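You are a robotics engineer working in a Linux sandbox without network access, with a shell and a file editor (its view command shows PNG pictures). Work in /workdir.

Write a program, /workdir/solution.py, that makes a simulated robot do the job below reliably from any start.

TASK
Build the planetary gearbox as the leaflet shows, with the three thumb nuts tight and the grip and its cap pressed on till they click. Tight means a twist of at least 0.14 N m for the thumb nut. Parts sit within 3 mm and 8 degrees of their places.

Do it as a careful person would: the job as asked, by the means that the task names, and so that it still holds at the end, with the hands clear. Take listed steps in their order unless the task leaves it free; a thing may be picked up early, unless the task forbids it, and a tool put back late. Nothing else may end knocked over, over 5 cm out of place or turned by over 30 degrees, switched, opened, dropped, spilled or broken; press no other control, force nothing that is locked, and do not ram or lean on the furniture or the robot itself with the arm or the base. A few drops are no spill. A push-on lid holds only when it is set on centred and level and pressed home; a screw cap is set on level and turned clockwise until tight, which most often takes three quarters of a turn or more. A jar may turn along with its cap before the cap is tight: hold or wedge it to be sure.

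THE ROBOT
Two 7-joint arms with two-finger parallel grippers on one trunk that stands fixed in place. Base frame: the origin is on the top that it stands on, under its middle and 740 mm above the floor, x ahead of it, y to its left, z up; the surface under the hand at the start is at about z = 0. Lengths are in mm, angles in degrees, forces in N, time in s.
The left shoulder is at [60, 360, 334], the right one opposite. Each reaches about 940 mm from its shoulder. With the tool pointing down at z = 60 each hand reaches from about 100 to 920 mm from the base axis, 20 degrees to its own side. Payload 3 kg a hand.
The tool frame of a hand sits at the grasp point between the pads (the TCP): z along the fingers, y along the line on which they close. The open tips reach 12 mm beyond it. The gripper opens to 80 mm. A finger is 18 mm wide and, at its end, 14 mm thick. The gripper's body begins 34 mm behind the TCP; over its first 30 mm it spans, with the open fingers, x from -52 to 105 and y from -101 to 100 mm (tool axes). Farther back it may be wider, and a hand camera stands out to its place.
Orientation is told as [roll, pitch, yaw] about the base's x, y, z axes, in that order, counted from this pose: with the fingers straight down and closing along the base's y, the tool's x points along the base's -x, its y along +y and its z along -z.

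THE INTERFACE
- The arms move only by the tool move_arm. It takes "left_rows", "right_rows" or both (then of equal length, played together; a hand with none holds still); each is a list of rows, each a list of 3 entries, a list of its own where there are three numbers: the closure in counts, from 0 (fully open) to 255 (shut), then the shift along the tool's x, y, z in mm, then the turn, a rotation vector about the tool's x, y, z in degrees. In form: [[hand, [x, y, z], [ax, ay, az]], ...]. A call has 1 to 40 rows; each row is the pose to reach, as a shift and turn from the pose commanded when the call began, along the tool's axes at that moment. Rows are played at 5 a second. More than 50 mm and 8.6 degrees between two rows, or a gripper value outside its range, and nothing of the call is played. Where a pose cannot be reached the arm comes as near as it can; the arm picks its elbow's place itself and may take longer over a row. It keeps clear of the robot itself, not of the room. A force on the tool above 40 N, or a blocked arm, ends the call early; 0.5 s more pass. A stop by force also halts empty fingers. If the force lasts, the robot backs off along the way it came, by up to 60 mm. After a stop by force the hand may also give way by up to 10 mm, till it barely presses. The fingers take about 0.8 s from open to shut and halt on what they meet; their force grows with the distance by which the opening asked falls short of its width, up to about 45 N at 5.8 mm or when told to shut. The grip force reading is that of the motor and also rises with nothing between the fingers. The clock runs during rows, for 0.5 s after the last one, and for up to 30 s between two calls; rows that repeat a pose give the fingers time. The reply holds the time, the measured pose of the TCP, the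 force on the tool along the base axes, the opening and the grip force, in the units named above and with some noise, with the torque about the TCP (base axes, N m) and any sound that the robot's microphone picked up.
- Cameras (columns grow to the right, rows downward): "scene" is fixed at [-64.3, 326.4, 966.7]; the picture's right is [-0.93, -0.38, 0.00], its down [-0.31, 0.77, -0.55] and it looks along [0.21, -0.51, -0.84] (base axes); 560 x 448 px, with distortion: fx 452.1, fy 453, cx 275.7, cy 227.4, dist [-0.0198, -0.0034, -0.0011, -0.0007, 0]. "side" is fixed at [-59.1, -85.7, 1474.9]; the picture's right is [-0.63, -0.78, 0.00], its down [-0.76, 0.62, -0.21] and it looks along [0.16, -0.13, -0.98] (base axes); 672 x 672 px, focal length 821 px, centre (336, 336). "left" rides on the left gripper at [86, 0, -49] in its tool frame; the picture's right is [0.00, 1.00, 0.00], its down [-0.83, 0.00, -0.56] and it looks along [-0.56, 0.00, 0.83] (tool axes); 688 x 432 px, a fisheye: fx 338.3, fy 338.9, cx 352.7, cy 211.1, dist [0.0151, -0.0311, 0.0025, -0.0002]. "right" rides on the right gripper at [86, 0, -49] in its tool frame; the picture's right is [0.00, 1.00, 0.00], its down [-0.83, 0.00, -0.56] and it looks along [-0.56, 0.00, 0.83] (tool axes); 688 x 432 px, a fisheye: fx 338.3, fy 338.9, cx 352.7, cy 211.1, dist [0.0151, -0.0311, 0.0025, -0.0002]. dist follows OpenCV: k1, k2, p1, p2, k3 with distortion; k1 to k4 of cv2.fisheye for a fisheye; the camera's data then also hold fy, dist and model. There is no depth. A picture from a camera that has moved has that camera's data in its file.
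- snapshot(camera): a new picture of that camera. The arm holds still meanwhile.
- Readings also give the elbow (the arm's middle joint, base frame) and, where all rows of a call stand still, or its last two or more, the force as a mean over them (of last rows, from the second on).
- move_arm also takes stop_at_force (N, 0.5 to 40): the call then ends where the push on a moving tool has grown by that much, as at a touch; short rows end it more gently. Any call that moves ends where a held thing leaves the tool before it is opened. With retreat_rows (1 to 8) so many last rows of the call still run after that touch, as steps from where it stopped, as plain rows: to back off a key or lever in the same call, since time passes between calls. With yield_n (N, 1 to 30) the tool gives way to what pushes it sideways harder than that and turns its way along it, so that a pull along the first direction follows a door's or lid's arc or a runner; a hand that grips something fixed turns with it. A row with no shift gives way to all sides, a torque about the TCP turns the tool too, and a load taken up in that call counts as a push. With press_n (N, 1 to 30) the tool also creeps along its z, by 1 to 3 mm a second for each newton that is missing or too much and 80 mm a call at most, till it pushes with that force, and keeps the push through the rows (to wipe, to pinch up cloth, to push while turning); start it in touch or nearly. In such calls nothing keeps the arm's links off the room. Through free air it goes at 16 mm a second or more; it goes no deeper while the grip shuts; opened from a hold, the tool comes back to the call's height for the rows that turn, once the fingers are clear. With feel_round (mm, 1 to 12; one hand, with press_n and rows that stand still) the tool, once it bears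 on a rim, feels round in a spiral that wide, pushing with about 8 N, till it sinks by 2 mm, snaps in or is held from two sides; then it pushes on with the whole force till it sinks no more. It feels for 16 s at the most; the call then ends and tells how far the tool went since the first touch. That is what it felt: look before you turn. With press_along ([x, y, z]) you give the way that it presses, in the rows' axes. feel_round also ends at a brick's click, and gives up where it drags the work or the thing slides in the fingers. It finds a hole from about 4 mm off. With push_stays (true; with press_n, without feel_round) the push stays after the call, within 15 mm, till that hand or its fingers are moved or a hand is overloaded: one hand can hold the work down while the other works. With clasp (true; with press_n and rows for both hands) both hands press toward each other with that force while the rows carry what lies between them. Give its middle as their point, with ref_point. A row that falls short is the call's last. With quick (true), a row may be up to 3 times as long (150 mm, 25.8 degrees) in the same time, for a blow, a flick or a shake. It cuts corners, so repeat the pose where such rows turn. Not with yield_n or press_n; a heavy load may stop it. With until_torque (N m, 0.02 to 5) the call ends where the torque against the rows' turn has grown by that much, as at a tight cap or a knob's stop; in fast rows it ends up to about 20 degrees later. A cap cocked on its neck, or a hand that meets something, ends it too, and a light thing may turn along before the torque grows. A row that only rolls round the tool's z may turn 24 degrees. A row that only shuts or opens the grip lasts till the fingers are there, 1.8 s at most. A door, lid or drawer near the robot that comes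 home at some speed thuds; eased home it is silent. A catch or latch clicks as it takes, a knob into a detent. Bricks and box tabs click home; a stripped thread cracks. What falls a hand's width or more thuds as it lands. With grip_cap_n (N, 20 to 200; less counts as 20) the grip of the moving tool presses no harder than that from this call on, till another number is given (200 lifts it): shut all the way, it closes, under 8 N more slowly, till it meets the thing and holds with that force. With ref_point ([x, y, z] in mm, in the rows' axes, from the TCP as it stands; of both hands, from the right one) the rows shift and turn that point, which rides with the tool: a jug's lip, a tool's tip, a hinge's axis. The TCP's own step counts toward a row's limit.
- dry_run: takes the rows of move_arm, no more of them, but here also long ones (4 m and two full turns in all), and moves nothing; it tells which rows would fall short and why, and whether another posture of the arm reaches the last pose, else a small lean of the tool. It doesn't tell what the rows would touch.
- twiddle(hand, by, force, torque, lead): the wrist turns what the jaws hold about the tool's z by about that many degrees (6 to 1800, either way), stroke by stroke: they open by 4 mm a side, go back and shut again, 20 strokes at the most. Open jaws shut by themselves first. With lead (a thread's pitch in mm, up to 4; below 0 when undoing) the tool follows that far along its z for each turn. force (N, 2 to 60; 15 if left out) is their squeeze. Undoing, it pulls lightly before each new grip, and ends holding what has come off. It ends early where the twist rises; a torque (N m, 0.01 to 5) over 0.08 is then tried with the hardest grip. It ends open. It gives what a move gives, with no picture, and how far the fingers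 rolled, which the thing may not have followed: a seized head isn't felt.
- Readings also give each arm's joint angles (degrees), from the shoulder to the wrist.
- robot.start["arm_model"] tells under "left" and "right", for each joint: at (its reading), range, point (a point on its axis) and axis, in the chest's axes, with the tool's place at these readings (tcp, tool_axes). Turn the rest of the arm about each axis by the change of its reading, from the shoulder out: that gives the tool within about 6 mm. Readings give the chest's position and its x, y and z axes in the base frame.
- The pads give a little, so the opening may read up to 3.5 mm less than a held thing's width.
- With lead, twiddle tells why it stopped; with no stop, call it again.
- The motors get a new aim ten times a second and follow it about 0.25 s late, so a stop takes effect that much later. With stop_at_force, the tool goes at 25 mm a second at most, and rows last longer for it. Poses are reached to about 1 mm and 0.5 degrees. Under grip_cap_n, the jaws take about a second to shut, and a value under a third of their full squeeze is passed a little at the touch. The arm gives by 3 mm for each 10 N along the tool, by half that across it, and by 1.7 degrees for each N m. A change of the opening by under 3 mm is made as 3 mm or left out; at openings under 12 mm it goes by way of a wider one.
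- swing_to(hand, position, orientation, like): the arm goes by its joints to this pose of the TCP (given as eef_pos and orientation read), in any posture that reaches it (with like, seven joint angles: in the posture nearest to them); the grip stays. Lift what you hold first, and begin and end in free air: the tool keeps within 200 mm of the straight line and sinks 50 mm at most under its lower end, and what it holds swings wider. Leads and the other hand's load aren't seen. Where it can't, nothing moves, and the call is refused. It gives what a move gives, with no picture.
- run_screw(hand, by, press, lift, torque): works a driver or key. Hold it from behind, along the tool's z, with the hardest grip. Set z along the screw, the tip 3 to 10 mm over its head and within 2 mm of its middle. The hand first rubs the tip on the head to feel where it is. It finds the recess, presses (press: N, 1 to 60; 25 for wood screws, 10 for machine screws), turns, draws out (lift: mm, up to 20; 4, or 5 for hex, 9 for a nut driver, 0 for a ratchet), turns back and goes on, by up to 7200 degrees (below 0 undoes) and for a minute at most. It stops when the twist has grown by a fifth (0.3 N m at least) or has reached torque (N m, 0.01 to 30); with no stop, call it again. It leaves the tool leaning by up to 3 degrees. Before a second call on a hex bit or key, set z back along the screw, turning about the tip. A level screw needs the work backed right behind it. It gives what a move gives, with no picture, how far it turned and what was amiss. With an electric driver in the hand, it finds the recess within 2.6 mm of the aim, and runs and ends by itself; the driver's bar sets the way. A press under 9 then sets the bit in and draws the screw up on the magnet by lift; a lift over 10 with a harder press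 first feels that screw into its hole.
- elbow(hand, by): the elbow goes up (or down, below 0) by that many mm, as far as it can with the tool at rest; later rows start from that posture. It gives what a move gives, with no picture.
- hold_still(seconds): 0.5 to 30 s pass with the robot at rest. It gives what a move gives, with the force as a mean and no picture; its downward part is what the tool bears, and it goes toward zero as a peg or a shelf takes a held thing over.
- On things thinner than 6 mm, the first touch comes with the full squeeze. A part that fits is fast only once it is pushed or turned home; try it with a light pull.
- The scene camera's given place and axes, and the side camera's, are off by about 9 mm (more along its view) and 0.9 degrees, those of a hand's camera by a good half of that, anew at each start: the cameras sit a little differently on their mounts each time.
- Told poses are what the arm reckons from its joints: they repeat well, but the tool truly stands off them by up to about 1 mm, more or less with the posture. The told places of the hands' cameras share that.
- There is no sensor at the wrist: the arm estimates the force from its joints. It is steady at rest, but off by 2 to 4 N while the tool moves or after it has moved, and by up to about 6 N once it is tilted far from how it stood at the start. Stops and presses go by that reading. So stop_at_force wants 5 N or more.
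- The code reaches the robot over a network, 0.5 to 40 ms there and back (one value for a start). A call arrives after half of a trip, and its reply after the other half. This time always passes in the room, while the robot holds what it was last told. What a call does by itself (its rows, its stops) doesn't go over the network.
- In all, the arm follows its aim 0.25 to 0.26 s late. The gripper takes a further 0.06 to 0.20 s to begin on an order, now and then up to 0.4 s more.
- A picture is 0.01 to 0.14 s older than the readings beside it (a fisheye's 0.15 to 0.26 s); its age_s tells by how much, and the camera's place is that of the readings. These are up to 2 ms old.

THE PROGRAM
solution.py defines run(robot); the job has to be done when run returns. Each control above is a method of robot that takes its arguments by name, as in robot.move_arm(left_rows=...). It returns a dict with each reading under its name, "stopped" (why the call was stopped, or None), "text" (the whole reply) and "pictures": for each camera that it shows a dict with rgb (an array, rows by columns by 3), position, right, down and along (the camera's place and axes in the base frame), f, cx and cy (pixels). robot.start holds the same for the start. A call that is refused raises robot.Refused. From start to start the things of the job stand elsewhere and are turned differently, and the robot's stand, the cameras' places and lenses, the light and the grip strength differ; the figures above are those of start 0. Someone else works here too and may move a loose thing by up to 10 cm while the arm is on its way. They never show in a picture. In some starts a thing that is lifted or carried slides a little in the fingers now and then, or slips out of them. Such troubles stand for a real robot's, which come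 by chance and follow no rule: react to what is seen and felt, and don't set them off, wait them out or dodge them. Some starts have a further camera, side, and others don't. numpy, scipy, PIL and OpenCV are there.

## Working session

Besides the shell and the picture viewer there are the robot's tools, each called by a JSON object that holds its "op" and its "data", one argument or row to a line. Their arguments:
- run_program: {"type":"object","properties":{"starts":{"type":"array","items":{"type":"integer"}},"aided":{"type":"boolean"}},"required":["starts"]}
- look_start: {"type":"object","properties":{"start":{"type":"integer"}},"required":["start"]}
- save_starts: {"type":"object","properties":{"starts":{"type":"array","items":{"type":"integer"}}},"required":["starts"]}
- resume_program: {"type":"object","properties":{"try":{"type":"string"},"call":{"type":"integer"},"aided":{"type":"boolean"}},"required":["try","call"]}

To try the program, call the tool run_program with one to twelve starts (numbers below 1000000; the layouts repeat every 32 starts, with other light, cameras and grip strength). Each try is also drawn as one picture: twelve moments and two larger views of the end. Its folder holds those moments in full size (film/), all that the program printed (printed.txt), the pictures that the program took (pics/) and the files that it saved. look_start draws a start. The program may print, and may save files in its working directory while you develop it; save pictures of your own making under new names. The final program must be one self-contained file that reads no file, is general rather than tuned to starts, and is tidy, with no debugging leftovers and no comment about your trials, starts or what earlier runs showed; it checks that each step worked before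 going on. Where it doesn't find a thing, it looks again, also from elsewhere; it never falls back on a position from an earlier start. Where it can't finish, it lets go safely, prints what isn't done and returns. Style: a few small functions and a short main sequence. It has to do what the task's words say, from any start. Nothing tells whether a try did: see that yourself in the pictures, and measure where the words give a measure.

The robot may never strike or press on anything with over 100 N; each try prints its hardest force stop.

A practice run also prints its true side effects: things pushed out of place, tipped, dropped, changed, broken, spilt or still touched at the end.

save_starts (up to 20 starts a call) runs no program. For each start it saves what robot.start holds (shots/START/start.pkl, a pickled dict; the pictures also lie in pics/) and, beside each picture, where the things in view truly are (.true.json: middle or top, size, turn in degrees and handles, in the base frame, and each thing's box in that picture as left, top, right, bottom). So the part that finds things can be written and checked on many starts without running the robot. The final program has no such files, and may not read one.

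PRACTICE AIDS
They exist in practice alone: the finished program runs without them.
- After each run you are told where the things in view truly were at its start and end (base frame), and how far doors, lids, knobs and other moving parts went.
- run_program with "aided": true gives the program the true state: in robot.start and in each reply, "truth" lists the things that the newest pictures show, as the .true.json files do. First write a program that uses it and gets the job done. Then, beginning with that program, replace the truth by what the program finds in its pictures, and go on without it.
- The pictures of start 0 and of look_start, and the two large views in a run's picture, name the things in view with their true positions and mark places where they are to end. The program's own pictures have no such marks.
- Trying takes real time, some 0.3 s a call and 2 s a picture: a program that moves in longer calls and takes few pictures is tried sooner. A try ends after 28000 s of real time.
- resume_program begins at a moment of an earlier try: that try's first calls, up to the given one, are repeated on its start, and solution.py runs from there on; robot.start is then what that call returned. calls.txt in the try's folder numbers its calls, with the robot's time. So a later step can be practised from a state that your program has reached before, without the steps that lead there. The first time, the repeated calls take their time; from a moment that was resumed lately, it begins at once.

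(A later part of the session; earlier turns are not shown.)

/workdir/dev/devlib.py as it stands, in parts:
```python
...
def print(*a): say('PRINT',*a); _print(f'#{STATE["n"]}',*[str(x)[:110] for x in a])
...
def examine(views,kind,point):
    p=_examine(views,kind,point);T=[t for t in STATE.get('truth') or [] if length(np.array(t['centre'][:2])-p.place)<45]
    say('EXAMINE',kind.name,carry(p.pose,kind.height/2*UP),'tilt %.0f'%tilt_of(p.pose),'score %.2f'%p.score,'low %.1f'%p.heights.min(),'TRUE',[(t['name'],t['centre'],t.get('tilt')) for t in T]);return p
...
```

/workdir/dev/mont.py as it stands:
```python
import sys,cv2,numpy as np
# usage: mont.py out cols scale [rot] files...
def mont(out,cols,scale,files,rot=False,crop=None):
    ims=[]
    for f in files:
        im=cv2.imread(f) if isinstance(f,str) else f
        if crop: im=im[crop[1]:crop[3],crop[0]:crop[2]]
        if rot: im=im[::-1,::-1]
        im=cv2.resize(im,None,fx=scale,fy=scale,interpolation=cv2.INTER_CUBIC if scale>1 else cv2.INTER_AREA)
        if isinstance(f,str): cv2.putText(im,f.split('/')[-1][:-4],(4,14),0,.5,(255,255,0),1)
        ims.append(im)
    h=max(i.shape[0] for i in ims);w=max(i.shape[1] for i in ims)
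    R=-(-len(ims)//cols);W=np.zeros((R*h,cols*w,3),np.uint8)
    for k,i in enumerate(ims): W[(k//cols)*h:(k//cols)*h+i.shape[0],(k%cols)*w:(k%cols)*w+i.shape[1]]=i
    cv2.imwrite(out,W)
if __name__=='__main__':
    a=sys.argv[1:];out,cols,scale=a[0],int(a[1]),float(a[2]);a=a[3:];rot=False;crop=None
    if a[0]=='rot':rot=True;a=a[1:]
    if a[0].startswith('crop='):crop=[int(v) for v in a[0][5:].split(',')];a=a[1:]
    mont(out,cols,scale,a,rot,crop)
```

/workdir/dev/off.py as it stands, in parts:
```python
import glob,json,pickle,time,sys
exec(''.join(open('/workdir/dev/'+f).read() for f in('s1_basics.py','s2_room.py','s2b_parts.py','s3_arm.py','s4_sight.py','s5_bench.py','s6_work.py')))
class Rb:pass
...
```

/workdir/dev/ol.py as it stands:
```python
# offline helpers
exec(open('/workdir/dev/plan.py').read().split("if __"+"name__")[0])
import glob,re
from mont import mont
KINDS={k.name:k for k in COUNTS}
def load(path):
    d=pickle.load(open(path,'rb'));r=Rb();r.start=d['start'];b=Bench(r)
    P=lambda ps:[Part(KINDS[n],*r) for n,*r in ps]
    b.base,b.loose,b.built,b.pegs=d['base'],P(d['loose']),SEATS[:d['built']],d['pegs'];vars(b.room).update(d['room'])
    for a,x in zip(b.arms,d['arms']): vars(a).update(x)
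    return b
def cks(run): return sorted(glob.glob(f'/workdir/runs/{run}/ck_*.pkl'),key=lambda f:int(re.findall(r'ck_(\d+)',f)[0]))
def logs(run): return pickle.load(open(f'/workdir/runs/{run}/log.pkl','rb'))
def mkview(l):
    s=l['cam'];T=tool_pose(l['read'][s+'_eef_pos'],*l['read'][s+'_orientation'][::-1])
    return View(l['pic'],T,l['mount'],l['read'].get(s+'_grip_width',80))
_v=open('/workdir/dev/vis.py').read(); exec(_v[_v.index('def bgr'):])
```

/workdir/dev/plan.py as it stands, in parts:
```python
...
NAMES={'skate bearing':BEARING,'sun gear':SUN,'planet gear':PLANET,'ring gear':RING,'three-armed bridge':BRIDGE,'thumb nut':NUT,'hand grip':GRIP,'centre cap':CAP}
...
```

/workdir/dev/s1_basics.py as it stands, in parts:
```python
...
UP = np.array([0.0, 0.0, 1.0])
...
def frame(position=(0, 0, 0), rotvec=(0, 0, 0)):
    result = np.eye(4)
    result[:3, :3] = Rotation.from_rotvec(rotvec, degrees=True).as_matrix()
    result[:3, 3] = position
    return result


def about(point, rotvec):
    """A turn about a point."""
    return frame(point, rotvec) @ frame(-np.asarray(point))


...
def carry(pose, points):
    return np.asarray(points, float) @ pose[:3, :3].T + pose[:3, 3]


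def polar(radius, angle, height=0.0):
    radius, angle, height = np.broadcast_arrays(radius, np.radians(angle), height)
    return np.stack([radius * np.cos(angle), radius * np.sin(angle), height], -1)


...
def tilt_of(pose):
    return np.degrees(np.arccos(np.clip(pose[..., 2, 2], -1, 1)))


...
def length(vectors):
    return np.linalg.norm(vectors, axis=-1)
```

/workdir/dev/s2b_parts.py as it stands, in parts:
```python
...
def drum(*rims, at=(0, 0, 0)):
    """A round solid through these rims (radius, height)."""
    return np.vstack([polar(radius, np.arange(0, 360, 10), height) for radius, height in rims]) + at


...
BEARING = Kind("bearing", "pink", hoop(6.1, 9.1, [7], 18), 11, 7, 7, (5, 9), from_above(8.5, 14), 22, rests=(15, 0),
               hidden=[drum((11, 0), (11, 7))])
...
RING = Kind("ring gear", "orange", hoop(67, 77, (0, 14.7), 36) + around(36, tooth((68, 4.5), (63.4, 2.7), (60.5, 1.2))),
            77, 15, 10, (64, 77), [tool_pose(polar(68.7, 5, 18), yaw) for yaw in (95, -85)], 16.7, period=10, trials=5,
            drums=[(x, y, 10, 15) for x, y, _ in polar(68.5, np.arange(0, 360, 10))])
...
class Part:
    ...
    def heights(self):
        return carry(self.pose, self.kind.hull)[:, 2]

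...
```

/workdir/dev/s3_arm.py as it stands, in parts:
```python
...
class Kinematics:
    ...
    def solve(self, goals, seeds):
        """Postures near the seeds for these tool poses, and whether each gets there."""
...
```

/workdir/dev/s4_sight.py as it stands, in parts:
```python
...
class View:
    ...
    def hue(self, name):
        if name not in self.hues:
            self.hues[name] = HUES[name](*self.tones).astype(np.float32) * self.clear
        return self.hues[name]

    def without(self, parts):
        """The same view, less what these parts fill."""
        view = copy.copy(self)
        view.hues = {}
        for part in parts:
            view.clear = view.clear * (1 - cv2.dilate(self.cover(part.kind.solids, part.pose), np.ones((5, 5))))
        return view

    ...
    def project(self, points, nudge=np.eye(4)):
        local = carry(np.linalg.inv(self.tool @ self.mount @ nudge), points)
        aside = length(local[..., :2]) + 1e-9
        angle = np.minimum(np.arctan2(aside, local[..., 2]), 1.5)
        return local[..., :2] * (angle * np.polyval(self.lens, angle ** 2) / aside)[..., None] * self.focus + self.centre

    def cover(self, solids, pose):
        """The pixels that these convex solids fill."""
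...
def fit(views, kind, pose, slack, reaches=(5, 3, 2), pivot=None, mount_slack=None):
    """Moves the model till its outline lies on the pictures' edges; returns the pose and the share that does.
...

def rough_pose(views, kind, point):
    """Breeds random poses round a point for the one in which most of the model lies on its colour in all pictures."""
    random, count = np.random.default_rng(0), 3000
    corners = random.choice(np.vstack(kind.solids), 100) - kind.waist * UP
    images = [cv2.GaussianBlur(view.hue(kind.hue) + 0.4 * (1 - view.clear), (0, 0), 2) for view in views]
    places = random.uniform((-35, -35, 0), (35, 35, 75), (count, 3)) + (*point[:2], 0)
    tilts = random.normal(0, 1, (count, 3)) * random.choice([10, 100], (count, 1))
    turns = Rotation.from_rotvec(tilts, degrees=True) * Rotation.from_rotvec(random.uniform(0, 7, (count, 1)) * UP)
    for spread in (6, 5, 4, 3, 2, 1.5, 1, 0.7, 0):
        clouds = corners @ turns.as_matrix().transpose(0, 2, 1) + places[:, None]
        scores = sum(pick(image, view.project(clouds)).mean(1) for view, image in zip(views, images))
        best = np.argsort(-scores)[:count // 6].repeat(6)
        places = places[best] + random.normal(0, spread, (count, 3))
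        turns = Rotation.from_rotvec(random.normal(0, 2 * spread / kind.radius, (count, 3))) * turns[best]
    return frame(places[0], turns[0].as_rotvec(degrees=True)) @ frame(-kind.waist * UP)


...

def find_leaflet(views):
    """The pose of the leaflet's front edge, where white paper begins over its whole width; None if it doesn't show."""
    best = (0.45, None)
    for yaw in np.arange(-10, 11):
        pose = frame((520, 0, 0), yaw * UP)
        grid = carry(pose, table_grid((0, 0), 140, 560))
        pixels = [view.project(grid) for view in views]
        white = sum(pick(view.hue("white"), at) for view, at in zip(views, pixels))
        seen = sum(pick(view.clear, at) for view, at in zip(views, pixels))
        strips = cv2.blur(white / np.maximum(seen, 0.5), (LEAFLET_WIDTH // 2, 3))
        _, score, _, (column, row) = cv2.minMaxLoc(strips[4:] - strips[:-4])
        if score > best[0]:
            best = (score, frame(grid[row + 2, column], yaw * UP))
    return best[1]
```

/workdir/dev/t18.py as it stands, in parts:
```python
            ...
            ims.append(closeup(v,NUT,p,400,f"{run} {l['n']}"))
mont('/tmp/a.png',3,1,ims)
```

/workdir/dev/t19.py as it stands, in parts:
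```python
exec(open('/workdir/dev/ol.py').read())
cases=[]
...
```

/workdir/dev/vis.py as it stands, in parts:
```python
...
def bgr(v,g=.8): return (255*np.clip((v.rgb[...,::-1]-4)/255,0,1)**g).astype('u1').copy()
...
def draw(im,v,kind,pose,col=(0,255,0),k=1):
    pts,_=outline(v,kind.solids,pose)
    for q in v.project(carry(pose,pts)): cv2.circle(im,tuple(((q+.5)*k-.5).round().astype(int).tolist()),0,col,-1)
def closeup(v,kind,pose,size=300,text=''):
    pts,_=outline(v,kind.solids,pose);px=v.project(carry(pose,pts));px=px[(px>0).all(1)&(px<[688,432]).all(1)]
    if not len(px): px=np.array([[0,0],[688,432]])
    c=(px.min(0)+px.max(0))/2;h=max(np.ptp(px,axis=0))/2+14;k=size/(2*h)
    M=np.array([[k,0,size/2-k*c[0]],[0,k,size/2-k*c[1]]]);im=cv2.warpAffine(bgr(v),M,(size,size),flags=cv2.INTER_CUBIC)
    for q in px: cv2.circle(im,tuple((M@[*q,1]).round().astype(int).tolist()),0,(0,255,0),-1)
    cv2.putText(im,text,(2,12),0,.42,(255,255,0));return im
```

```bash
cd /workdir
cd runs; for s in 33 40 54; do echo == $s; grep EXAMINE 019_start$s/out.txt | sed -E "s/EXAMINE //; s/'//g" | tr -s ' ' | cut -c1-170 | head -32; done
```

```text
== 33
thumb nut [508.42 493.23 4.03] tilt 25 score 0.88 low -5.7 TRUE []
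thumb nut [515.23 486.99 4.28] tilt 59 score 0.76 low -8.1 TRUE []
thumb nut [516.11 486.5 7.16] tilt 145 score 0.80 low -4.2 TRUE []
thumb nut [492.68 460.26 6.07] tilt 154 score 0.84 low -4.0 TRUE []
thumb nut [488.99 464.99 3.87] tilt 29 score 0.84 low -6.1 TRUE []
thumb nut [488.41 484.37 6.74] tilt 137 score 0.75 low -5.4 TRUE [(thumb nut, [487.0, 484.0, 7.0], 180)]
cap [580.37 448.22 12.97] tilt 69 score 0.00 low 0.1 TRUE []
cap [575.84 445.61 9.29] tilt 109 score 0.00 low -2.1 TRUE []
cap [626.21 557.75 -7.76] tilt 127 score 0.00 low -18.5 TRUE []
cap [342.77 64.63 24.87] tilt 67 score 0.11 low 11.9 TRUE []
cap [368.96 -45.7 -5.46] tilt 13 score 0.00 low -15.3 TRUE []
cap [405.52 41.82 -13.08] tilt 94 score 0.07 low -24.2 TRUE []
cap [303.1 68.36 6.45] tilt 93 score 0.25 low -4.6 TRUE []
cap [ 157.24 -107.43 -4.07] tilt 77 score 0.28 low -16.4 TRUE [(skate bearing, [164.0, -81.0, 19.0], 0), (skate bearing, [144.0, -110.0, 19.0], 0), (bearing holder, [154.
cap [ 121.43 -330.12 -15.08] tilt 98 score 0.09 low -26.3 TRUE []
cap [314.46 -12.12 2.82] tilt 97 score 0.00 low -8.4 TRUE []
cap [277.18 0.06 5.27] tilt 123 score 0.00 low -5.7 TRUE []
cap [358.09 -48.4 5.62] tilt 51 score 0.00 low -7.6 TRUE []
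cap [ 373.54 -298.02 73.34] tilt 58 score 0.03 low 60.1 TRUE []
cap [344.56 48.52 7.69] tilt 105 score 0.00 low -3.7 TRUE []
cap [582.1 436.01 -8.54] tilt 76 score 0.00 low -20.9 TRUE []
cap [189.7 -47.51 2.92] tilt 123 score 0.36 low -8.1 TRUE [(skate bearing, [185.0, -51.0, 19.0], 0), (skate bearing, [164.0, -81.0, 19.0], 0)]
cap [269.35 141.26 80.89] tilt 70 score 0.06 low 68.1 TRUE []
cap [375.02 -41.38 5.31] tilt 67 score 0.00 low -7.7 TRUE []
grip [566.75 360.68 21.18] tilt 33 score 0.90 low 1.1 TRUE [(hand grip, [566.0, 360.0, 21.0], 34)]
grip [501.53 470.37 20.62] tilt 86 score 0.44 low -3.3 TRUE [(thumb nut, [484.0, 486.0, 7.0], 180), (hand grip, [504.0, 470.0, 20.0], 52)]
grip [504.52 470.6 19.28] tilt 53 score 0.84 low -1.3 TRUE [(thumb nut, [484.0, 486.0, 7.0], 180), (hand grip, [504.0, 470.0, 20.0], 52)]
grip [345.46 481.29 23.17] tilt 73 score 0.40 low -0.4 TRUE [(hand grip, [345.0, 483.0, 18.0], 0)]
grip [347.37 480.59 16.21] tilt 36 score 0.56 low -3.8 TRUE [(hand grip, [345.0, 483.0, 18.0], 0)]
grip [351.45 484.3 19.39] tilt 52 score 0.94 low -0.9 TRUE [(hand grip, [351.0, 484.0, 20.0], 52)]
== 40
thumb nut [491.96 467.6 9.69] tilt 98 score 0.69 low -3.2 TRUE [(thumb nut, [490.0, 465.0, 7.0], 0)]
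thumb nut [487.44 462.33 8.68] tilt 125 score 0.73 low -4.4 TRUE [(thumb nut, [488.0, 462.0, 7.0], 0)]
thumb nut [491.71 471.7 10.86] tilt 138 score 0.85 low -1.3 TRUE [(thumb nut, [493.0, 472.0, 7.0], 0)]
thumb nut [495.14 467.36 11.09] tilt 110 score 0.70 low -2.2 TRUE [(thumb nut, [494.0, 465.0, 7.0], 0)]
thumb nut [490.01 461.51 11.54] tilt 111 score 0.72 low -1.8 TRUE [(thumb nut, [488.0, 459.0, 7.0], 0)]
thumb nut [484.42 462.49 9.93] tilt 126 score 0.79 low -3.1 TRUE [(thumb nut, [485.0, 462.0, 7.0], 0)]
cap [550.71 507.76 28.71] tilt 34 score 0.12 low 16.4 TRUE []
cap [586.26 567.96 22.97] tilt 100 score 0.00 low 11.7 TRUE [(notebook, [621.0, 580.0, 7.0], 0)]
cap [576.89 667.09 18.3 ] tilt 110 score 0.08 low 6.9 TRUE []
cap [474.14 605.65 80.86] tilt 59 score 0.15 low 67.7 TRUE []
cap [368.11 583.14 18.17] tilt 97 score 0.39 low 7.0 TRUE [(three-armed bridge, [369.0, 572.0, 13.0], 0)]
cap [341.77 165.72 20.47] tilt 58 score 0.07 low 7.3 TRUE []
cap [393.8 78.09 -6.74] tilt 54 score 0.00 low -19.9 TRUE []
cap [326.6 178.46 7.57] tilt 113 score 0.28 low -3.8 TRUE []
cap [409.33 63.7 4. ] tilt 87 score 0.23 low -7.2 TRUE []
cap [ 303.81 -137.09 -10.35] tilt 116 score 0.33 low -21.6 TRUE [(skate bearing, [294.0, -137.0, 19.0], 0)]
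cap [ 302.24 -135.81 6.13] tilt 115 score 0.48 low -5.2 TRUE [(skate bearing, [280.0, -104.0, 19.0], 0), (skate bearing, [294.0, -137.0, 19.0], 0)]
cap [293.44 23.8 31.51] tilt 76 score 0.16 low 19.1 TRUE []
cap [271. -59.91 -12.83] tilt 88 score 0.28 low -24.0 TRUE [(skate bearing, [252.0, -37.0, 19.0], 0), (skate bearing, [266.0, -70.0, 19.0], 0), (bearing holder, [273.0, -
cap [-5.37 21.16 74.63] tilt 116 score 0.00 low 63.4 TRUE []
cap [ 374.87 -357.12 7.71] tilt 46 score 0.81 low -5.3 TRUE [(centre cap, [374.0, -356.0, 8.0], 0)]
cap [ 383.9 -348.18 5.23] tilt 113 score 0.71 low -6.1 TRUE [(centre cap, [382.0, -347.0, 8.0], 0)]
cap [ 410.35 -354.03 11.23] tilt 53 score 0.83 low -2.0 TRUE [(centre cap, [411.0, -355.0, 8.0], 180)]
cap [391.52 -63.34 8.6 ] tilt 124 score 0.68 low -2.3 TRUE [(centre cap, [390.0, -63.0, 8.0], 180)]
cap [388.2 -55.22 8.32] tilt 128 score 0.61 low -2.4 TRUE []
cap [387.73 -59.08 9.51] tilt 92 score 0.58 low -1.5 TRUE []
grip [431.51 551.3 16.79] tilt 103 score 0.36 low -8.5 TRUE []
grip [427.99 554.86 17.84] tilt 153 score 0.52 low -1.1 TRUE []
grip [377.88 401.25 8.33] tilt 29 score 0.56 low -11.8 TRUE []
grip [377.43 400.6 8.56] tilt 42 score 0.48 low -11.2 TRUE []
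grip [381.01 402.88 8.4 ] tilt 34 score 0.52 low -11.7 TRUE []
grip [382.85 431.21 12.99] tilt 104 score 0.38 low -12.4 TRUE []
== 54
thumb nut [533.05 400.43 3.1 ] tilt 57 score 0.77 low -9.2 TRUE [(thumb nut, [532.0, 401.0, 7.0], 180)]
thumb nut [534.63 400.72 6.63] tilt 117 score 0.60 low -6.7 TRUE [(thumb nut, [532.0, 401.0, 7.0], 180)]
thumb nut [465.45 410.73 12.34] tilt 91 score 0.95 low -0.0 TRUE [(thumb nut, [466.0, 411.0, 13.0], 90)]
thumb nut [201.36 4.39 10.11] tilt 112 score 0.69 low -3.2 TRUE [(thumb nut, [202.0, 5.0, 7.0], 0)]
thumb nut [198.14 -15.85 10.28] tilt 121 score 0.79 low -2.9 TRUE [(thumb nut, [197.0, -15.0, 7.0], 0)]
thumb nut [197.29 -14.79 9. ] tilt 64 score 0.75 low -3.6 TRUE [(thumb nut, [197.0, -15.0, 7.0], 0)]
cap [459.16 274.22 10.59] tilt 54 score 0.81 low -2.6 TRUE []
cap [435.33 292.84 11.21] tilt 61 score 0.74 low -2.0 TRUE [(centre cap, [437.0, 292.0, 8.0], 180)]
cap [ 489.39 -492.43 10.47] tilt 54 score 0.89 low -2.8 TRUE [(centre cap, [490.0, -493.0, 8.0], 180)]
cap [ 490.15 -493.39 9.03] tilt 100 score 0.64 low -2.3 TRUE [(centre cap, [490.0, -492.0, 8.0], 180)]
cap [ 491.39 -482.85 11.31] tilt 10 score 0.95 low 2.0 TRUE [(centre cap, [491.0, -482.0, 8.0], 180)]
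cap [ 514.23 -501.23 7.04] tilt 178 score 0.96 low -0.1 TRUE [(centre cap, [514.0, -501.0, 8.0], 180)]
grip [ 493.71 -481.73 14.31] tilt 102 score 0.42 low -10.8 TRUE [(hand grip, [491.0, -485.0, 18.0], 180)]
grip [ 496.53 -486.15 14.14] tilt 110 score 0.28 low -11.4 TRUE [(hand grip, [491.0, -485.0, 18.0], 180), (centre cap, [490.0, -524.0, 8.0], 0)]
grip [ 488.02 -483.78 13.35] tilt 119 score 0.51 low -11.9 TRUE [(hand grip, [491.0, -485.0, 18.0], 180)]
grip [ 491.07 -489.7 14.02] tilt 91 score 0.35 low -10.1 TRUE [(hand grip, [491.0, -485.0, 18.0], 180), (centre cap, [490.0, -524.0, 8.0], 0)]
grip [ 496.36 -487.04 13.29] tilt 102 score 0.34 low -11.9 TRUE [(hand grip, [491.0, -485.0, 18.0], 180), (centre cap, [490.0, -524.0, 8.0], 0)]
grip [ 495.75 -488.31 12.63] tilt 106 score 0.28 low -12.9 TRUE [(hand grip, [491.0, -485.0, 18.0], 180), (centre cap, [490.0, -524.0, 8.0], 0)]
grip [ 496.58 -487.3 13.02] tilt 100 score 0.32 low -12.2 TRUE [(hand grip, [491.0, -485.0, 18.0], 180), (centre cap, [490.0, -524.0, 8.0], 0)]
grip [ 496.26 -488.15 12.15] tilt 94 score 0.29 low -12.4 TRUE [(hand grip, [491.0, -485.0, 18.0], 180), (centre cap, [490.0, -524.0, 8.0], 0)]
grip [ 487.3 -483.27 14.05] tilt 110 score 0.54 low -11.5 TRUE [(hand grip, [491.0, -485.0, 18.0], 180)]
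planet gear [ 620.24 -601.14 7.35] tilt 99 score 0.13 low -16.1 TRUE [(masking tape, [620.0, -650.0, 13.0], 0)]
planet gear [ 590.14 -619.42 5.75] tilt 73 score 0.13 low -19.5 TRUE []
planet gear [ 625.72 -604.15 9.12] tilt 112 score 0.14 low -12.7 TRUE [(masking tape, [620.0, -650.0, 13.0], 0)]
planet gear [490.3 320.06 7.32] tilt 85 score 0.31 low -16.9 TRUE [(planet gear, [490.0, 316.0, 12.0], 0)]
planet gear [ 621.76 -606.4 6.3 ] tilt 74 score 0.18 low -18.9 TRUE []
planet gear [ 608.59 -609.83 6. ] tilt 62 score 0.17 low -19.5 TRUE []
planet gear [ 592.26 -618.78 6.47] tilt 64 score 0.19 low -19.1 TRUE []
bearing [467.23 292.13 3.15] tilt 1 score 0.98 low -0.5 TRUE [(skate bearing, [467.0, 292.0, 4.0], 0), (planet gear, [491.0, 316.0, 12.0], 0)]
sun gear [513.26 412.47 22.35] tilt 0 score 0.96 low -0.3 TRUE [(sun gear, [513.0, 413.0, 23.0], 0)]
bridge [322.99 440.39 29.5 ] tilt 77 score 0.96 low -0.6 TRUE [(three-armed bridge, [321.0, 439.0, 40.0], 76)]
bridge [370.91 461.02 12.5 ] tilt 0 score 0.97 low -0.7 TRUE [(three-armed bridge, [376.0, 470.0, 13.0], 0)]
```

```bash
cd /workdir/dev; cat > t21.py <<'EOF'
# collect examine cases: (run, kind, pictures, point, truth)
exec(open('/workdir/dev/ol.py').read())
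cases=[]
for run in ('019_start33','019_start40','019_start54'):
    L=logs(run);txt=open(f'/workdir/runs/{run}/out.txt').read().split('\n');pics=[]
    for line in txt:
        m=re.match(r'#\d+ picture (\d+) close_ups',line)
        if m: pics.append(int(m.group(1)))
        m=re.match(r'EXAMINE ([a-z ]+) \[',line)
        if m and pics[-1]<len(L):
            ls=[L[i] for i in pics[-3:]];kind=KINDS[m.group(1)];vs=[mkview(l) for l in ls]
            A=np.zeros((3,3));b=np.zeros(3)
            for v in vs:
                C=v.tool@v.mount;P=np.eye(3)-np.outer(C[:3,2],C[:3,2]);A+=P;b+=P@C[:3,3]
            pt=np.linalg.solve(A,b)
            T=[t for l in ls for t in l['truth'] or [] if NAMES.get(t['name']) is kind and length(np.array(t['centre'][:2])-pt[:2])<40]
            others={tuple(t['centre']):t for l in ls for t in l['truth'] or [] if t['name'] in NAMES and NAMES[t['name']].hue==kind.hue and (not T or length(np.array(t['centre'])-T[0]['centre'])>5)}
            cases.append(dict(run=run,kind=kind.name,logs=ls,point=pt,truth=T[0] if T else None,others=list(others.values())))
pickle.dump(cases,open('/tmp/cases.pkl','wb'))
print(len(cases),[(i,c['kind'][:4],c['truth']['tilt']) for i,c in enumerate(cases) if c['truth']])
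ims=[]
for i in [0,25,28,30,58,66,67,70,74,82,85]:
    c=cases[i];kind=KINDS[c['kind']]
    for l in c['logs'][:2]:
        v=mkview(l);p=v.project(np.r_[c['point'][:2],10]).astype(int);h=90
        im=np.hstack([cv2.getRectSubPix(x,(2*h,2*h),tuple(map(float,p))) for x in (bgr(v),cv2.cvtColor((255*v.hue(kind.hue)).astype('u1'),cv2.COLOR_GRAY2BGR))])[::-1].copy()
        cv2.putText(im,f"{i} {c['kind']} {c['truth'] and c['truth']['tilt']}",(2,12),0,.42,(255,255,0));ims.append(im)
mont('/tmp/a.png',4,1,ims)
EOF
python3 t21.py
```

```text
104 [(5, 'thum', 180), (6, 'cap', 90), (24, 'grip', 34), (25, 'grip', 52), (26, 'grip', 52), (27, 'grip', 0), (28, 'grip', 0), (29, 'grip', 52), (30, 'thum', 0), (31, 'thum', 0), (32, 'thum', 0), (33, 'thum', 0), (34, 'thum', 0), (35, 'thum', 0), (50, 'cap', 0), (51, 'cap', 0), (52, 'cap', 180), (53, 'cap', 180), (71, 'thum', 180), (72, 'thum', 180), (73, 'thum', 90), (74, 'thum', 0), (75, 'thum', 0), (76, 'thum', 0), (78, 'cap', 180), (79, 'cap', 180), (80, 'cap', 180), (81, 'cap', 180), (82, 'cap', 180), (83, 'grip', 180), (85, 'grip', 180), (86, 'grip', 180), (88, 'grip', 180), (90, 'grip', 180), (95, 'plan', 0), (99, 'bear', 0), (100, 'sun ', 0), (101, 'brid', 76), (102, 'brid', 0), (103, 'ring', 0)]
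```

View /tmp/a.png

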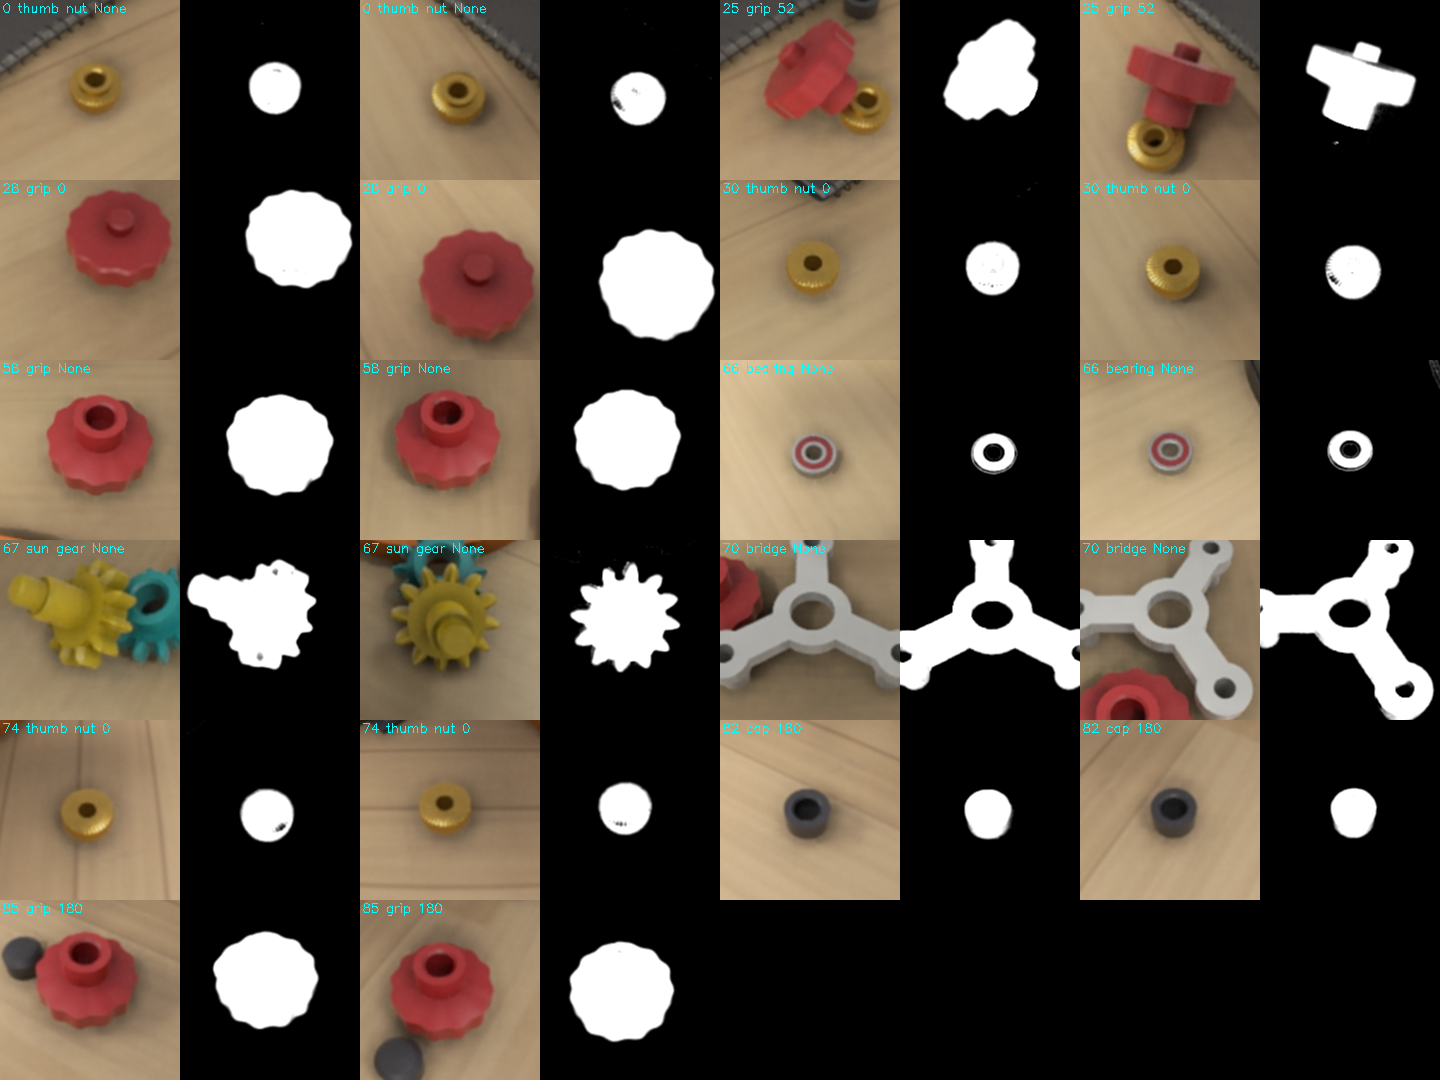

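```bash
cd /workdir/dev; python3 - <<'EOF'
t=open('s4_sight.py').read()
a=t.index('def rough_pose'); b=t.index('def find_leaflet')
t=t[:a]+'''def patch(view, kind, point):
    """The pixels (column, row) of the largest patch of a kind's colour about a point on the table."""
    labels, _ = ndimage.label(view.hue(kind.hue) > 0.5)
    near = view.cover([drum((kind.radius + 10, 0), (kind.radius + 10, 50))], frame([*point[:2], 0]))
    sizes = np.bincount(labels[near > 0], minlength=2)
    return np.argwhere(labels == sizes[1:].argmax() + 1)[:, ::-1]


def rough_pose(views, kind, point):
    """The pose in which the model reaches as far as its colour does, in all directions of all pictures."""
    def misses(values):
        corners = carry(frame(values[:3], values[3:]), np.vstack(kind.solids) - kind.waist * UP)
        return np.concatenate([(view.project(corners) @ ways).max(0) - reach for view, reach in zip(views, reaches)])

    ways = polar(1, np.arange(0, 360, 15))[:, :2].T
    reaches = [(patch(view, kind, point) @ ways).max(0, initial=-999) for view in views]
    turns = Rotation.random(16, random_state=0).as_rotvec(degrees=True)
    best = min((least_squares(misses, [*point[:2], 15, *turn], loss="soft_l1", max_nfev=40) for turn in [UP, *turns]),
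               key=lambda result: result.cost).x
    return frame(best[:3], best[3:]) @ frame(-kind.waist * UP)


def examine(views, kind, point):
    """The part near a point, in whatever way it lies; of two ways that look alike, the one that rests on the table."""
    rough, parts = rough_pose(views, kind, point), []
    for flip in (0, 180):
        for spin in (0, 1 / 3, -1 / 3)[:kind.trials]:
            pose = rough @ about(kind.waist * UP, (flip, 0, 0)) @ frame(rotvec=spin * min(kind.period, 30) * UP)
            if kind not in (BEARING, RING) or pose[2, 2] > -0.1:
                pose, shares = fit(views, kind, pose, [5, 5, 5, 10, 10, 10], (8, 5, 3, 2), pose @ frame(kind.waist * UP))
                parts.append(Part(kind, pose, shares.mean(), askew=True))
    return max(parts, key=lambda part: part.score - 0.05 * min(abs(part.heights.min()), 4))


'''+t[b:]
open('s4_sight.py','w').write(t)
EOF
cat > t22.py <<'EOF'
exec(open('/workdir/dev/ol.py').read())
cases=pickle.load(open('/tmp/cases.pkl','rb'));ims=[]
sel=[int(x) for x in sys.argv[2:]] or [i for i,c in enumerate(cases) if i%2==int(sys.argv[1])]
for i in sel:
    c=cases[i];kind=KINDS[c['kind']];t0=time.time()
    others=[Part(NAMES[u['name']],frame((*u['centre'][:2],u['foot_top_z'][0]),u['yaw']*UP)) for u in c['others']]
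    vs=[mkview(l).without(others) for l in c['logs']]
    p=examine(vs,kind,c['point']);t=c['truth']
    if t or p.score>0.3: print(i,c['kind'][:6],carry(p.pose,kind.height/2*UP),'tilt %.0f sc %.2f low %.1f'%(tilt_of(p.pose),p.score,p.heights.min()),t and (t['centre'],t['tilt']),'%.0fs'%(time.time()-t0),flush=True)
    if sys.argv[2:]: ims+=[closeup(v,kind,p.pose,240,str(i)) for v in vs]
if ims: mont('/tmp/a.png',6,1,ims)
EOF
export OMP_NUM_THREADS=1; (python3 t22.py 0 > /tmp/pa.txt 2>&1 &); python3 t22.py 1 > /tmp/pb.txt 2>&1; sleep 15; cat /tmp/pa.txt /tmp/pb.txt | sort -n | tr -s ' '
```

```text
0 thumb [508.6 493.1 5.7] tilt 169 sc 0.99 low -1.8 None 1s
1 thumb [514.6 486.4 5.4] tilt 173 sc 0.99 low -1.2 None 1s
2 thumb [514.7 486.3 5.6] tilt 174 sc 0.99 low -0.8 None 1s
3 thumb [493. 460.4 5.8] tilt 165 sc 0.90 low -2.5 None 1s
4 thumb [488.3 464.3 5.4] tilt 162 sc 0.88 low -3.4 None 1s
5 thumb [486.7 484. 5.5] tilt 175 sc 1.00 low -0.7 ([487.0, 484.0, 7.0], 180) 1s
6 cap [531.3 460.4 46.9] tilt 61 sc 0.26 low 33.8 ([517.0, 477.0, 11.0], 90) 1s
13 cap [ 129.7 -138.9 11.2] tilt 71 sc 0.52 low -1.5 None 1s
14 cap [ 72.9 -553.7 60.1] tilt 26 sc 0.88 low 48.5 None 1s
21 cap [187.1 -50.3 3.2] tilt 157 sc 0.34 low -6.0 None 1s
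24 grip [566.8 360.7 21.2] tilt 33 sc 0.91 low 1.1 ([566.0, 360.0, 21.0], 34) 1s
25 grip [504.6 470.4 19.1] tilt 53 sc 0.90 low -1.4 ([504.0, 470.0, 20.0], 52) 1s
26 grip [504.7 470.4 19.5] tilt 52 sc 0.92 low -0.7 ([504.0, 470.0, 20.0], 52) 1s
27 grip [345.5 482.6 18. ] tilt 1 sc 1.00 low 0.3 ([345.0, 483.0, 18.0], 0) 1s
28 grip [345.5 482.4 17.8] tilt 1 sc 1.00 low 0.2 ([345.0, 483.0, 18.0], 0) 2s
29 grip [351.5 484.4 19.4] tilt 52 sc 0.95 low -0.8 ([351.0, 484.0, 20.0], 52) 1s
30 thumb [490.2 465.1 8.6] tilt 1 sc 0.99 low 1.5 ([490.0, 465.0, 7.0], 0) 1s
31 thumb [487.6 462.3 8.3] tilt 2 sc 0.98 low 1.1 ([488.0, 462.0, 7.0], 0) 1s
32 thumb [492.8 471.9 8.6] tilt 0 sc 1.00 low 1.5 ([493.0, 472.0, 7.0], 0) 1s
33 thumb [493.8 465.2 8.7] tilt 5 sc 0.98 low 1.0 ([494.0, 465.0, 7.0], 0) 1s
34 thumb [488.2 459.8 8.8] tilt 2 sc 0.99 low 1.5 ([488.0, 459.0, 7.0], 0) 1s
35 thumb [485.3 462.5 8.5] tilt 13 sc 0.99 low -0.1 ([485.0, 462.0, 7.0], 0) 1s
45 cap [ 289. -102. 12.8] tilt 53 sc 0.35 low -0.4 None 1s
46 cap [ 299.2 -136.7 8.2] tilt 147 sc 0.55 low -1.7 None 1s
47 cap [269.1 -73.1 28.8] tilt 40 sc 0.31 low 16.1 None 1s
50 cap [ 374.1 -355.7 7.5] tilt 0 sc 1.00 low -0.0 ([374.0, -356.0, 8.0], 0) 1s
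51 cap [ 382.7 -347.2 7.8] tilt 1 sc 1.00 low 0.1 ([382.0, -347.0, 8.0], 0) 1s
52 cap [ 411.1 -355.3 7.7] tilt 179 sc 0.99 low 0.7 ([411.0, -355.0, 8.0], 180) 1s
53 cap [390.3 -62.4 7.4] tilt 179 sc 0.89 low 0.3 ([390.0, -63.0, 8.0], 180) 1s
54 cap [386.7 -54.6 7.4] tilt 178 sc 0.90 low 0.2 None 1s
55 cap [387.2 -56.4 7.5] tilt 179 sc 0.90 low 0.5 None 1s
56 grip [430.3 553.6 18. ] tilt 159 sc 0.89 low -0.5 None 1s
57 grip [430.5 553.2 17.8] tilt 158 sc 0.90 low -0.7 None 1s
58 grip [377.9 403.4 17.1] tilt 179 sc 0.98 low -0.5 None 1s
59 grip [377.9 403.3 17. ] tilt 179 sc 0.97 low -0.6 None 1s
60 grip [378.2 403. 17.2] tilt 179 sc 0.94 low -0.4 None 1s
61 grip [384.3 435.2 17.4] tilt 179 sc 0.98 low -0.2 None 1s
62 planet [338.9 300.6 19.2] tilt 21 sc 0.99 low 0.2 None 1s
66 bearin [354.9 -43.5 3.6] tilt 3 sc 0.96 low -0.4 None 1s
67 sun ge [370.4 274.7 31. ] tilt 48 sc 0.97 low 0.2 None 1s
68 sun ge [ 395. -332.1 22.6] tilt 0 sc 0.97 low 0.1 None 2s
69 bridge [294.8 473. 18.5] tilt 12 sc 0.98 low -0.0 None 2s
70 bridge [369.7 484.4 13.2] tilt 0 sc 1.00 low 0.1 None 1s
71 thumb [531.9 401. 5.1] tilt 177 sc 1.00 low -0.7 ([532.0, 401.0, 7.0], 180) 1s
72 thumb [531.9 400.9 5.6] tilt 179 sc 1.00 low 0.0 ([532.0, 401.0, 7.0], 180) 1s
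73 thumb [465.4 410.7 12.3] tilt 92 sc 0.94 low -0.2 ([466.0, 411.0, 13.0], 90) 1s
74 thumb [202.3 5.9 8.3] tilt 5 sc 1.00 low 0.6 ([202.0, 5.0, 7.0], 0) 1s
75 thumb [197.4 -14.5 8.3] tilt 2 sc 1.00 low 1.1 ([197.0, -15.0, 7.0], 0) 1s
76 thumb [197.3 -14.8 8.1] tilt 2 sc 1.00 low 0.7 ([197.0, -15.0, 7.0], 0) 1s
77 cap [459.2 272.8 7. ] tilt 180 sc 0.96 low 0.1 None 1s
78 cap [437.1 292.1 7.5] tilt 179 sc 0.99 low 0.5 ([437.0, 292.0, 8.0], 180) 1s
79 cap [ 490.8 -493.1 7. ] tilt 178 sc 1.00 low -0.2 ([490.0, -493.0, 8.0], 180) 1s
80 cap [ 490. -491.7 6.6] tilt 178 sc 1.00 low -0.5 ([490.0, -492.0, 8.0], 180) 1s
81 cap [ 491.6 -482.4 6.9] tilt 179 sc 0.98 low -0.2 ([491.0, -482.0, 8.0], 180) 1s
82 cap [ 514.3 -501.3 7. ] tilt 179 sc 0.96 low -0.0 ([514.0, -501.0, 8.0], 180) 1s
83 grip [ 491.6 -485.1 17. ] tilt 180 sc 0.96 low -0.6 ([491.0, -485.0, 18.0], 180) 1s
85 grip [ 491.4 -484.9 16.9] tilt 179 sc 0.96 low -0.7 ([491.0, -485.0, 18.0], 180) 1s
86 grip [ 491.5 -485. 16.5] tilt 179 sc 0.96 low -1.1 ([491.0, -485.0, 18.0], 180) 2s
88 grip [ 491.4 -484.9 16.9] tilt 179 sc 0.94 low -0.7 ([491.0, -485.0, 18.0], 180) 2s
90 grip [ 491.4 -485. 16.9] tilt 179 sc 0.96 low -0.6 ([491.0, -485.0, 18.0], 180) 1s
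95 planet [489.8 315.8 12. ] tilt 0 sc 1.00 low -0.2 ([490.0, 316.0, 12.0], 0) 2s
99 bearin [467.2 292.1 3.1] tilt 0 sc 0.98 low -0.4 ([467.0, 292.0, 4.0], 0) 1s
100 sun ge [513.3 412.5 22.4] tilt 0 sc 0.96 low -0.2 ([513.0, 413.0, 23.0], 0) 1s
101 bridge [323. 440.4 29.5] tilt 77 sc 0.96 low -0.6 ([321.0, 439.0, 40.0], 76) 2s
102 bridge [370.9 461. 12.5] tilt 0 sc 0.97 low -0.7 ([376.0, 470.0, 13.0], 0) 1s
103 ring g [262.9 90.6 7.1] tilt 0 sc 0.89 low -0.6 ([263.0, 90.0, 8.0], 0) 2s
```

```bash
cd /workdir/dev; cat > t23.py <<'EOF'
exec(open('/workdir/dev/ol.py').read())
cases=pickle.load(open('/tmp/cases.pkl','rb'));ims=[]
for i in map(int,sys.argv[1:]):
    c=cases[i];kind=KINDS[c['kind']];vs=[mkview(l) for l in c['logs']];p=examine(vs,kind,c['point'])
    print(i,c['point'],[[t['centre'] for t in l['truth'] if NAMES.get(t['name']) is kind] for l in c['logs']])
    for v in vs:
        im=bgr(v);draw(im,v,kind,p.pose);im=cv2.resize(im[::-1,::-1],None,fx=.62,fy=.62,interpolation=cv2.INTER_AREA);cv2.putText(im,str(i),(2,12),0,.42,(255,255,0));ims.append(im)
mont('/tmp/a.png',3,1,ims)
EOF
python3 t23.py 6 14 36
```

```text
6 [520.5 477.3  27.6] [[[517.0, 477.0, 11.0]], [[517.0, 477.0, 11.0]], [[517.0, 477.0, 11.0]]]
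14 [ 166.7 -340.6  167. ] [[[517.0, 477.0, 11.0]], [[517.0, 477.0, 11.0]], [[517.0, 477.0, 11.0]]]
36 [536.6 497.2  30.7] [[[374.0, -356.0, 8.0]], [[374.0, -356.0, 8.0]], [[374.0, -356.0, 8.0]]]
```

View /tmp/a.png

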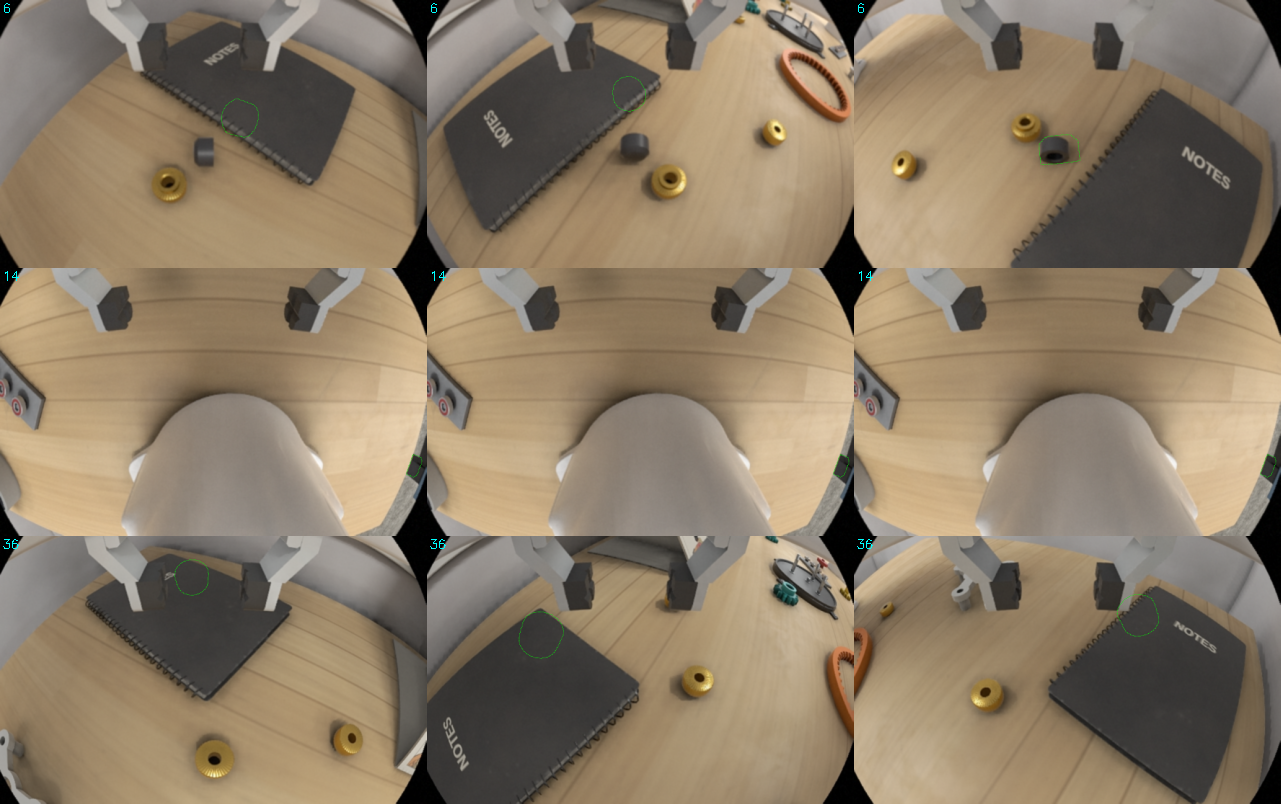

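```bash
cd /workdir/runs; tail -22 019_start33/out.txt | cut -c1-210; echo; tail -22 019_start40/out.txt | cut -c1-260
```

```text
PLAN grip [337.69 484.45   8.58] 0.94 left cost 1.8 lean 15 open 60 suits False
#1211 l move_ grip t1382.4 [354.3, 486.2, 99.6] [-0.1, 0.2, -90.1] F [1.3, 2.8, 0.4] Mz -0.15 w 60.7 
#1212 l swing approach t1384.3 [357.3, 483.1, 97.3] [-5.6, 4.8, -46.4] F [0.4, -0.1, 0.5] Mz -0.19 w 60.7 
#1213 l swing approach t1386.1 [358.5, 484.5, 98.9] [0.1, 15.1, -2.2] F [0.8, 1.4, -1.3] Mz -0.13 w 60.7 
#1216 picture 236 approach q [-25  -1   4 161 -10  35 -14]
#1217 l move_ pick_up t1387.9 [357.8, 484.4, 61.9] [0.0, 15.2, -2.3] F [-0.1, 2.9, -0.1] Mz 0.07 w 60.7 
#1218 l move_ pick_up stop_at_force=10 t1390.2 [358.2, 484.6, 27.9] [0.0, 15.1, -2.3] F [1.4, 2.6, -1.3] Mz -0.06 w 60.7 
#1220 picture 237 pick_up q [-19  14  -4 158 -14  22 -10]
   fit pick_up grip at [337.25 484.34   9.73] yaw -35.4 tilt [45.05 -0.64] moved [-0.43 -0.11  1.15] in tool [15.31 -1.19 23.16] share [0.94 0.61]
#1221 l move_ grip t1392.9 [358.1, 484.7, 28.0] [0.0, 15.0, -2.3] F [1.4, 2.6, -1.3] Mz -0.06 w 45.6 
#1223 picture 238 pick_up q [-19  14  -4 158 -14  22 -10]
   fit pick_up grip at [337.16 484.69   9.59] yaw -34.8 tilt [44.99 -0.24] moved [-0.13  0.35  0.  ] in tool [15.45 -0.85 23.2 ] share [0.58]
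#1224 l move_ retreat t1395.1 [358.0, 484.7, 99.1] [0.0, 15.1, -2.3] F [1.4, 2.5, -3.9] Mz -0.16 w 45.6 
PRINT grip ['33a', 'no grip is to be seen', '53a', 'no grip is to be seen', '36a', '52a']
CHECKPOINT 1224 drop planet gear
PLAN planet gear [463.84   3.64   0.  ] 0.99 left cost 0.8 lean 0 open 38 suits True
#1225 l move_ grip t1397.3 [358.1, 484.8, 98.7] [0.0, 15.1, -2.3] F [1.3, 2.2, -3.8] Mz -0.15 w 45.6 
#1226 l swing approach t1399.8 [463.5, 3.4, 98.9] [0.0, -0.1, -31.7] F [0.1, 0.6, 0.9] Mz -0.19 w 45.6 
#1229 picture 239 approach q [ 41  21   0 130   0  29  10]
#1231 l move_ pick_up t1402.7 [467.3, 1.4, 51.3] [-0.1, -0.4, -31.7] F [1.6, 1.1, 18.5] Mz -0.23 w 45.8 
PRINT planet gear failed the left arm fell short
#1232 l move_ retreat t1403.6 [463.8, 3.6, 89.3] [0.0, 0.0, -31.7] F [-0.1, 0.1, -1.3] Mz -0.02 w 45.6 

#1799 l swing close_ups t2120.3 [371.4, 485.6, 100.1] [0.1, 0.4, 45.0] F [0.6, 0.9, 0.5] Mz -0.14 w 26.0 
#1800 l swing close_ups t2122.1 [369.8, 486.3, 100.2] [0.1, 0.2, 90.0] F [-0.9, -1.3, -1.0] Mz -0.02 w 26.0 
#1803 picture 341 close_ups q [-24  -4   2 168   1  16  67]
#1804 l swing close_ups t2125.5 [369.6, 484.6, 99.9] [0.0, 0.3, 29.8] F [-1.1, 2.7, -0.1] Mz -0.1 w 26.0 
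#1805 l swing close_ups t2127.6 [369.7, 483.8, 100.3] [0.0, -0.1, -30.0] F [-0.7, -0.2, -1.5] Mz -0.13 w 26.0 
#1806 l swing close_ups t2129.8 [369.7, 483.0, 100.0] [0.1, 0.2, -90.1] F [0.6, -0.9, -1.3] Mz -0.32 w 26.0 
#1809 picture 342 close_ups q [ -19   -4   -3  168   -1   15 -110]
   fit examine bridge at [369.73 484.4    0.21] yaw -0.3 tilt [-0.01 -0.15] moved [-2.46  1.43 -0.74] in tool [ 1.05 -0.15 99.8 ] share [1.   1.   0.99]
   fit examine bridge at [369.73 484.21  44.18] yaw -0.4 tilt [-0.05  0.31] moved [ 0.39  1.28 -6.68] in tool [ 1.02 -0.07 55.82] share [0.72 0.73 0.74]
EXAMINE bridge [369.73 484.36  13.21] tilt 0 score 1.00 low 0.1 TRUE []
PRINT bridge ['12a', '0']
CHECKPOINT 1809 drop ring gear
PLAN ring gear [255.17 354.86   0.  ] 0.98 right cost 1.9 lean 0 open 28.7 suits True
#1810 r move_ grip t2134.9 [421.9, -359.5, 656.4] [-0.1, 0.0, -0.2] F [0.7, -0.5, 0.5] Mz 0.06 w 28.8 
#1811 l swing approach t2136.9 [520.6, 450.8, 351.9] [0.2, 0.0, -44.5] F [0.4, 0.6, 0.6] Mz -0.33 w 26.0 
#1812 l swing approach t2138.9 [421.6, 360.0, 656.9] [0.1, -0.2, 0.1] F [0.1, 0.9, -0.1] Mz -0.14 w 26.0 
#1812 REFUSED swing_to it found no way there; nothing moved
#1814 r move_ approach t2147.4 [313.4, 318.9, 126.1] [0.2, 0.0, 57.7] F [1.9, -0.8, 1.3] Mz 0.07 w 28.8 
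#1817 picture 343 approach q [ 51  48  25  82 -22  55  23]
#1819 r move_ pick_up t2150.3 [314.5, 319.3, 47.1] [-0.2, -0.2, 57.6] F [1.6, -1.0, 3.6] Mz 0.01 w 28.8 {'stopped': 'stopped in row 3 (right hand): the force on the tool passed its limit at 40 N (the readings are from after the stop); the commanded pose is now
PRINT ring gear failed stopped in row 3 (right hand): the force on the tool passed its limit at 40 N (the readings are from after the stop); the commanded pose is now the measured one
#1820 r move_ retreat t2151.7 [314.5, 318.6, 125.8] [-0.1, -0.2, 57.6] F [2.6, -1.2, 1.7] Mz -0.02 w 28.8 
```

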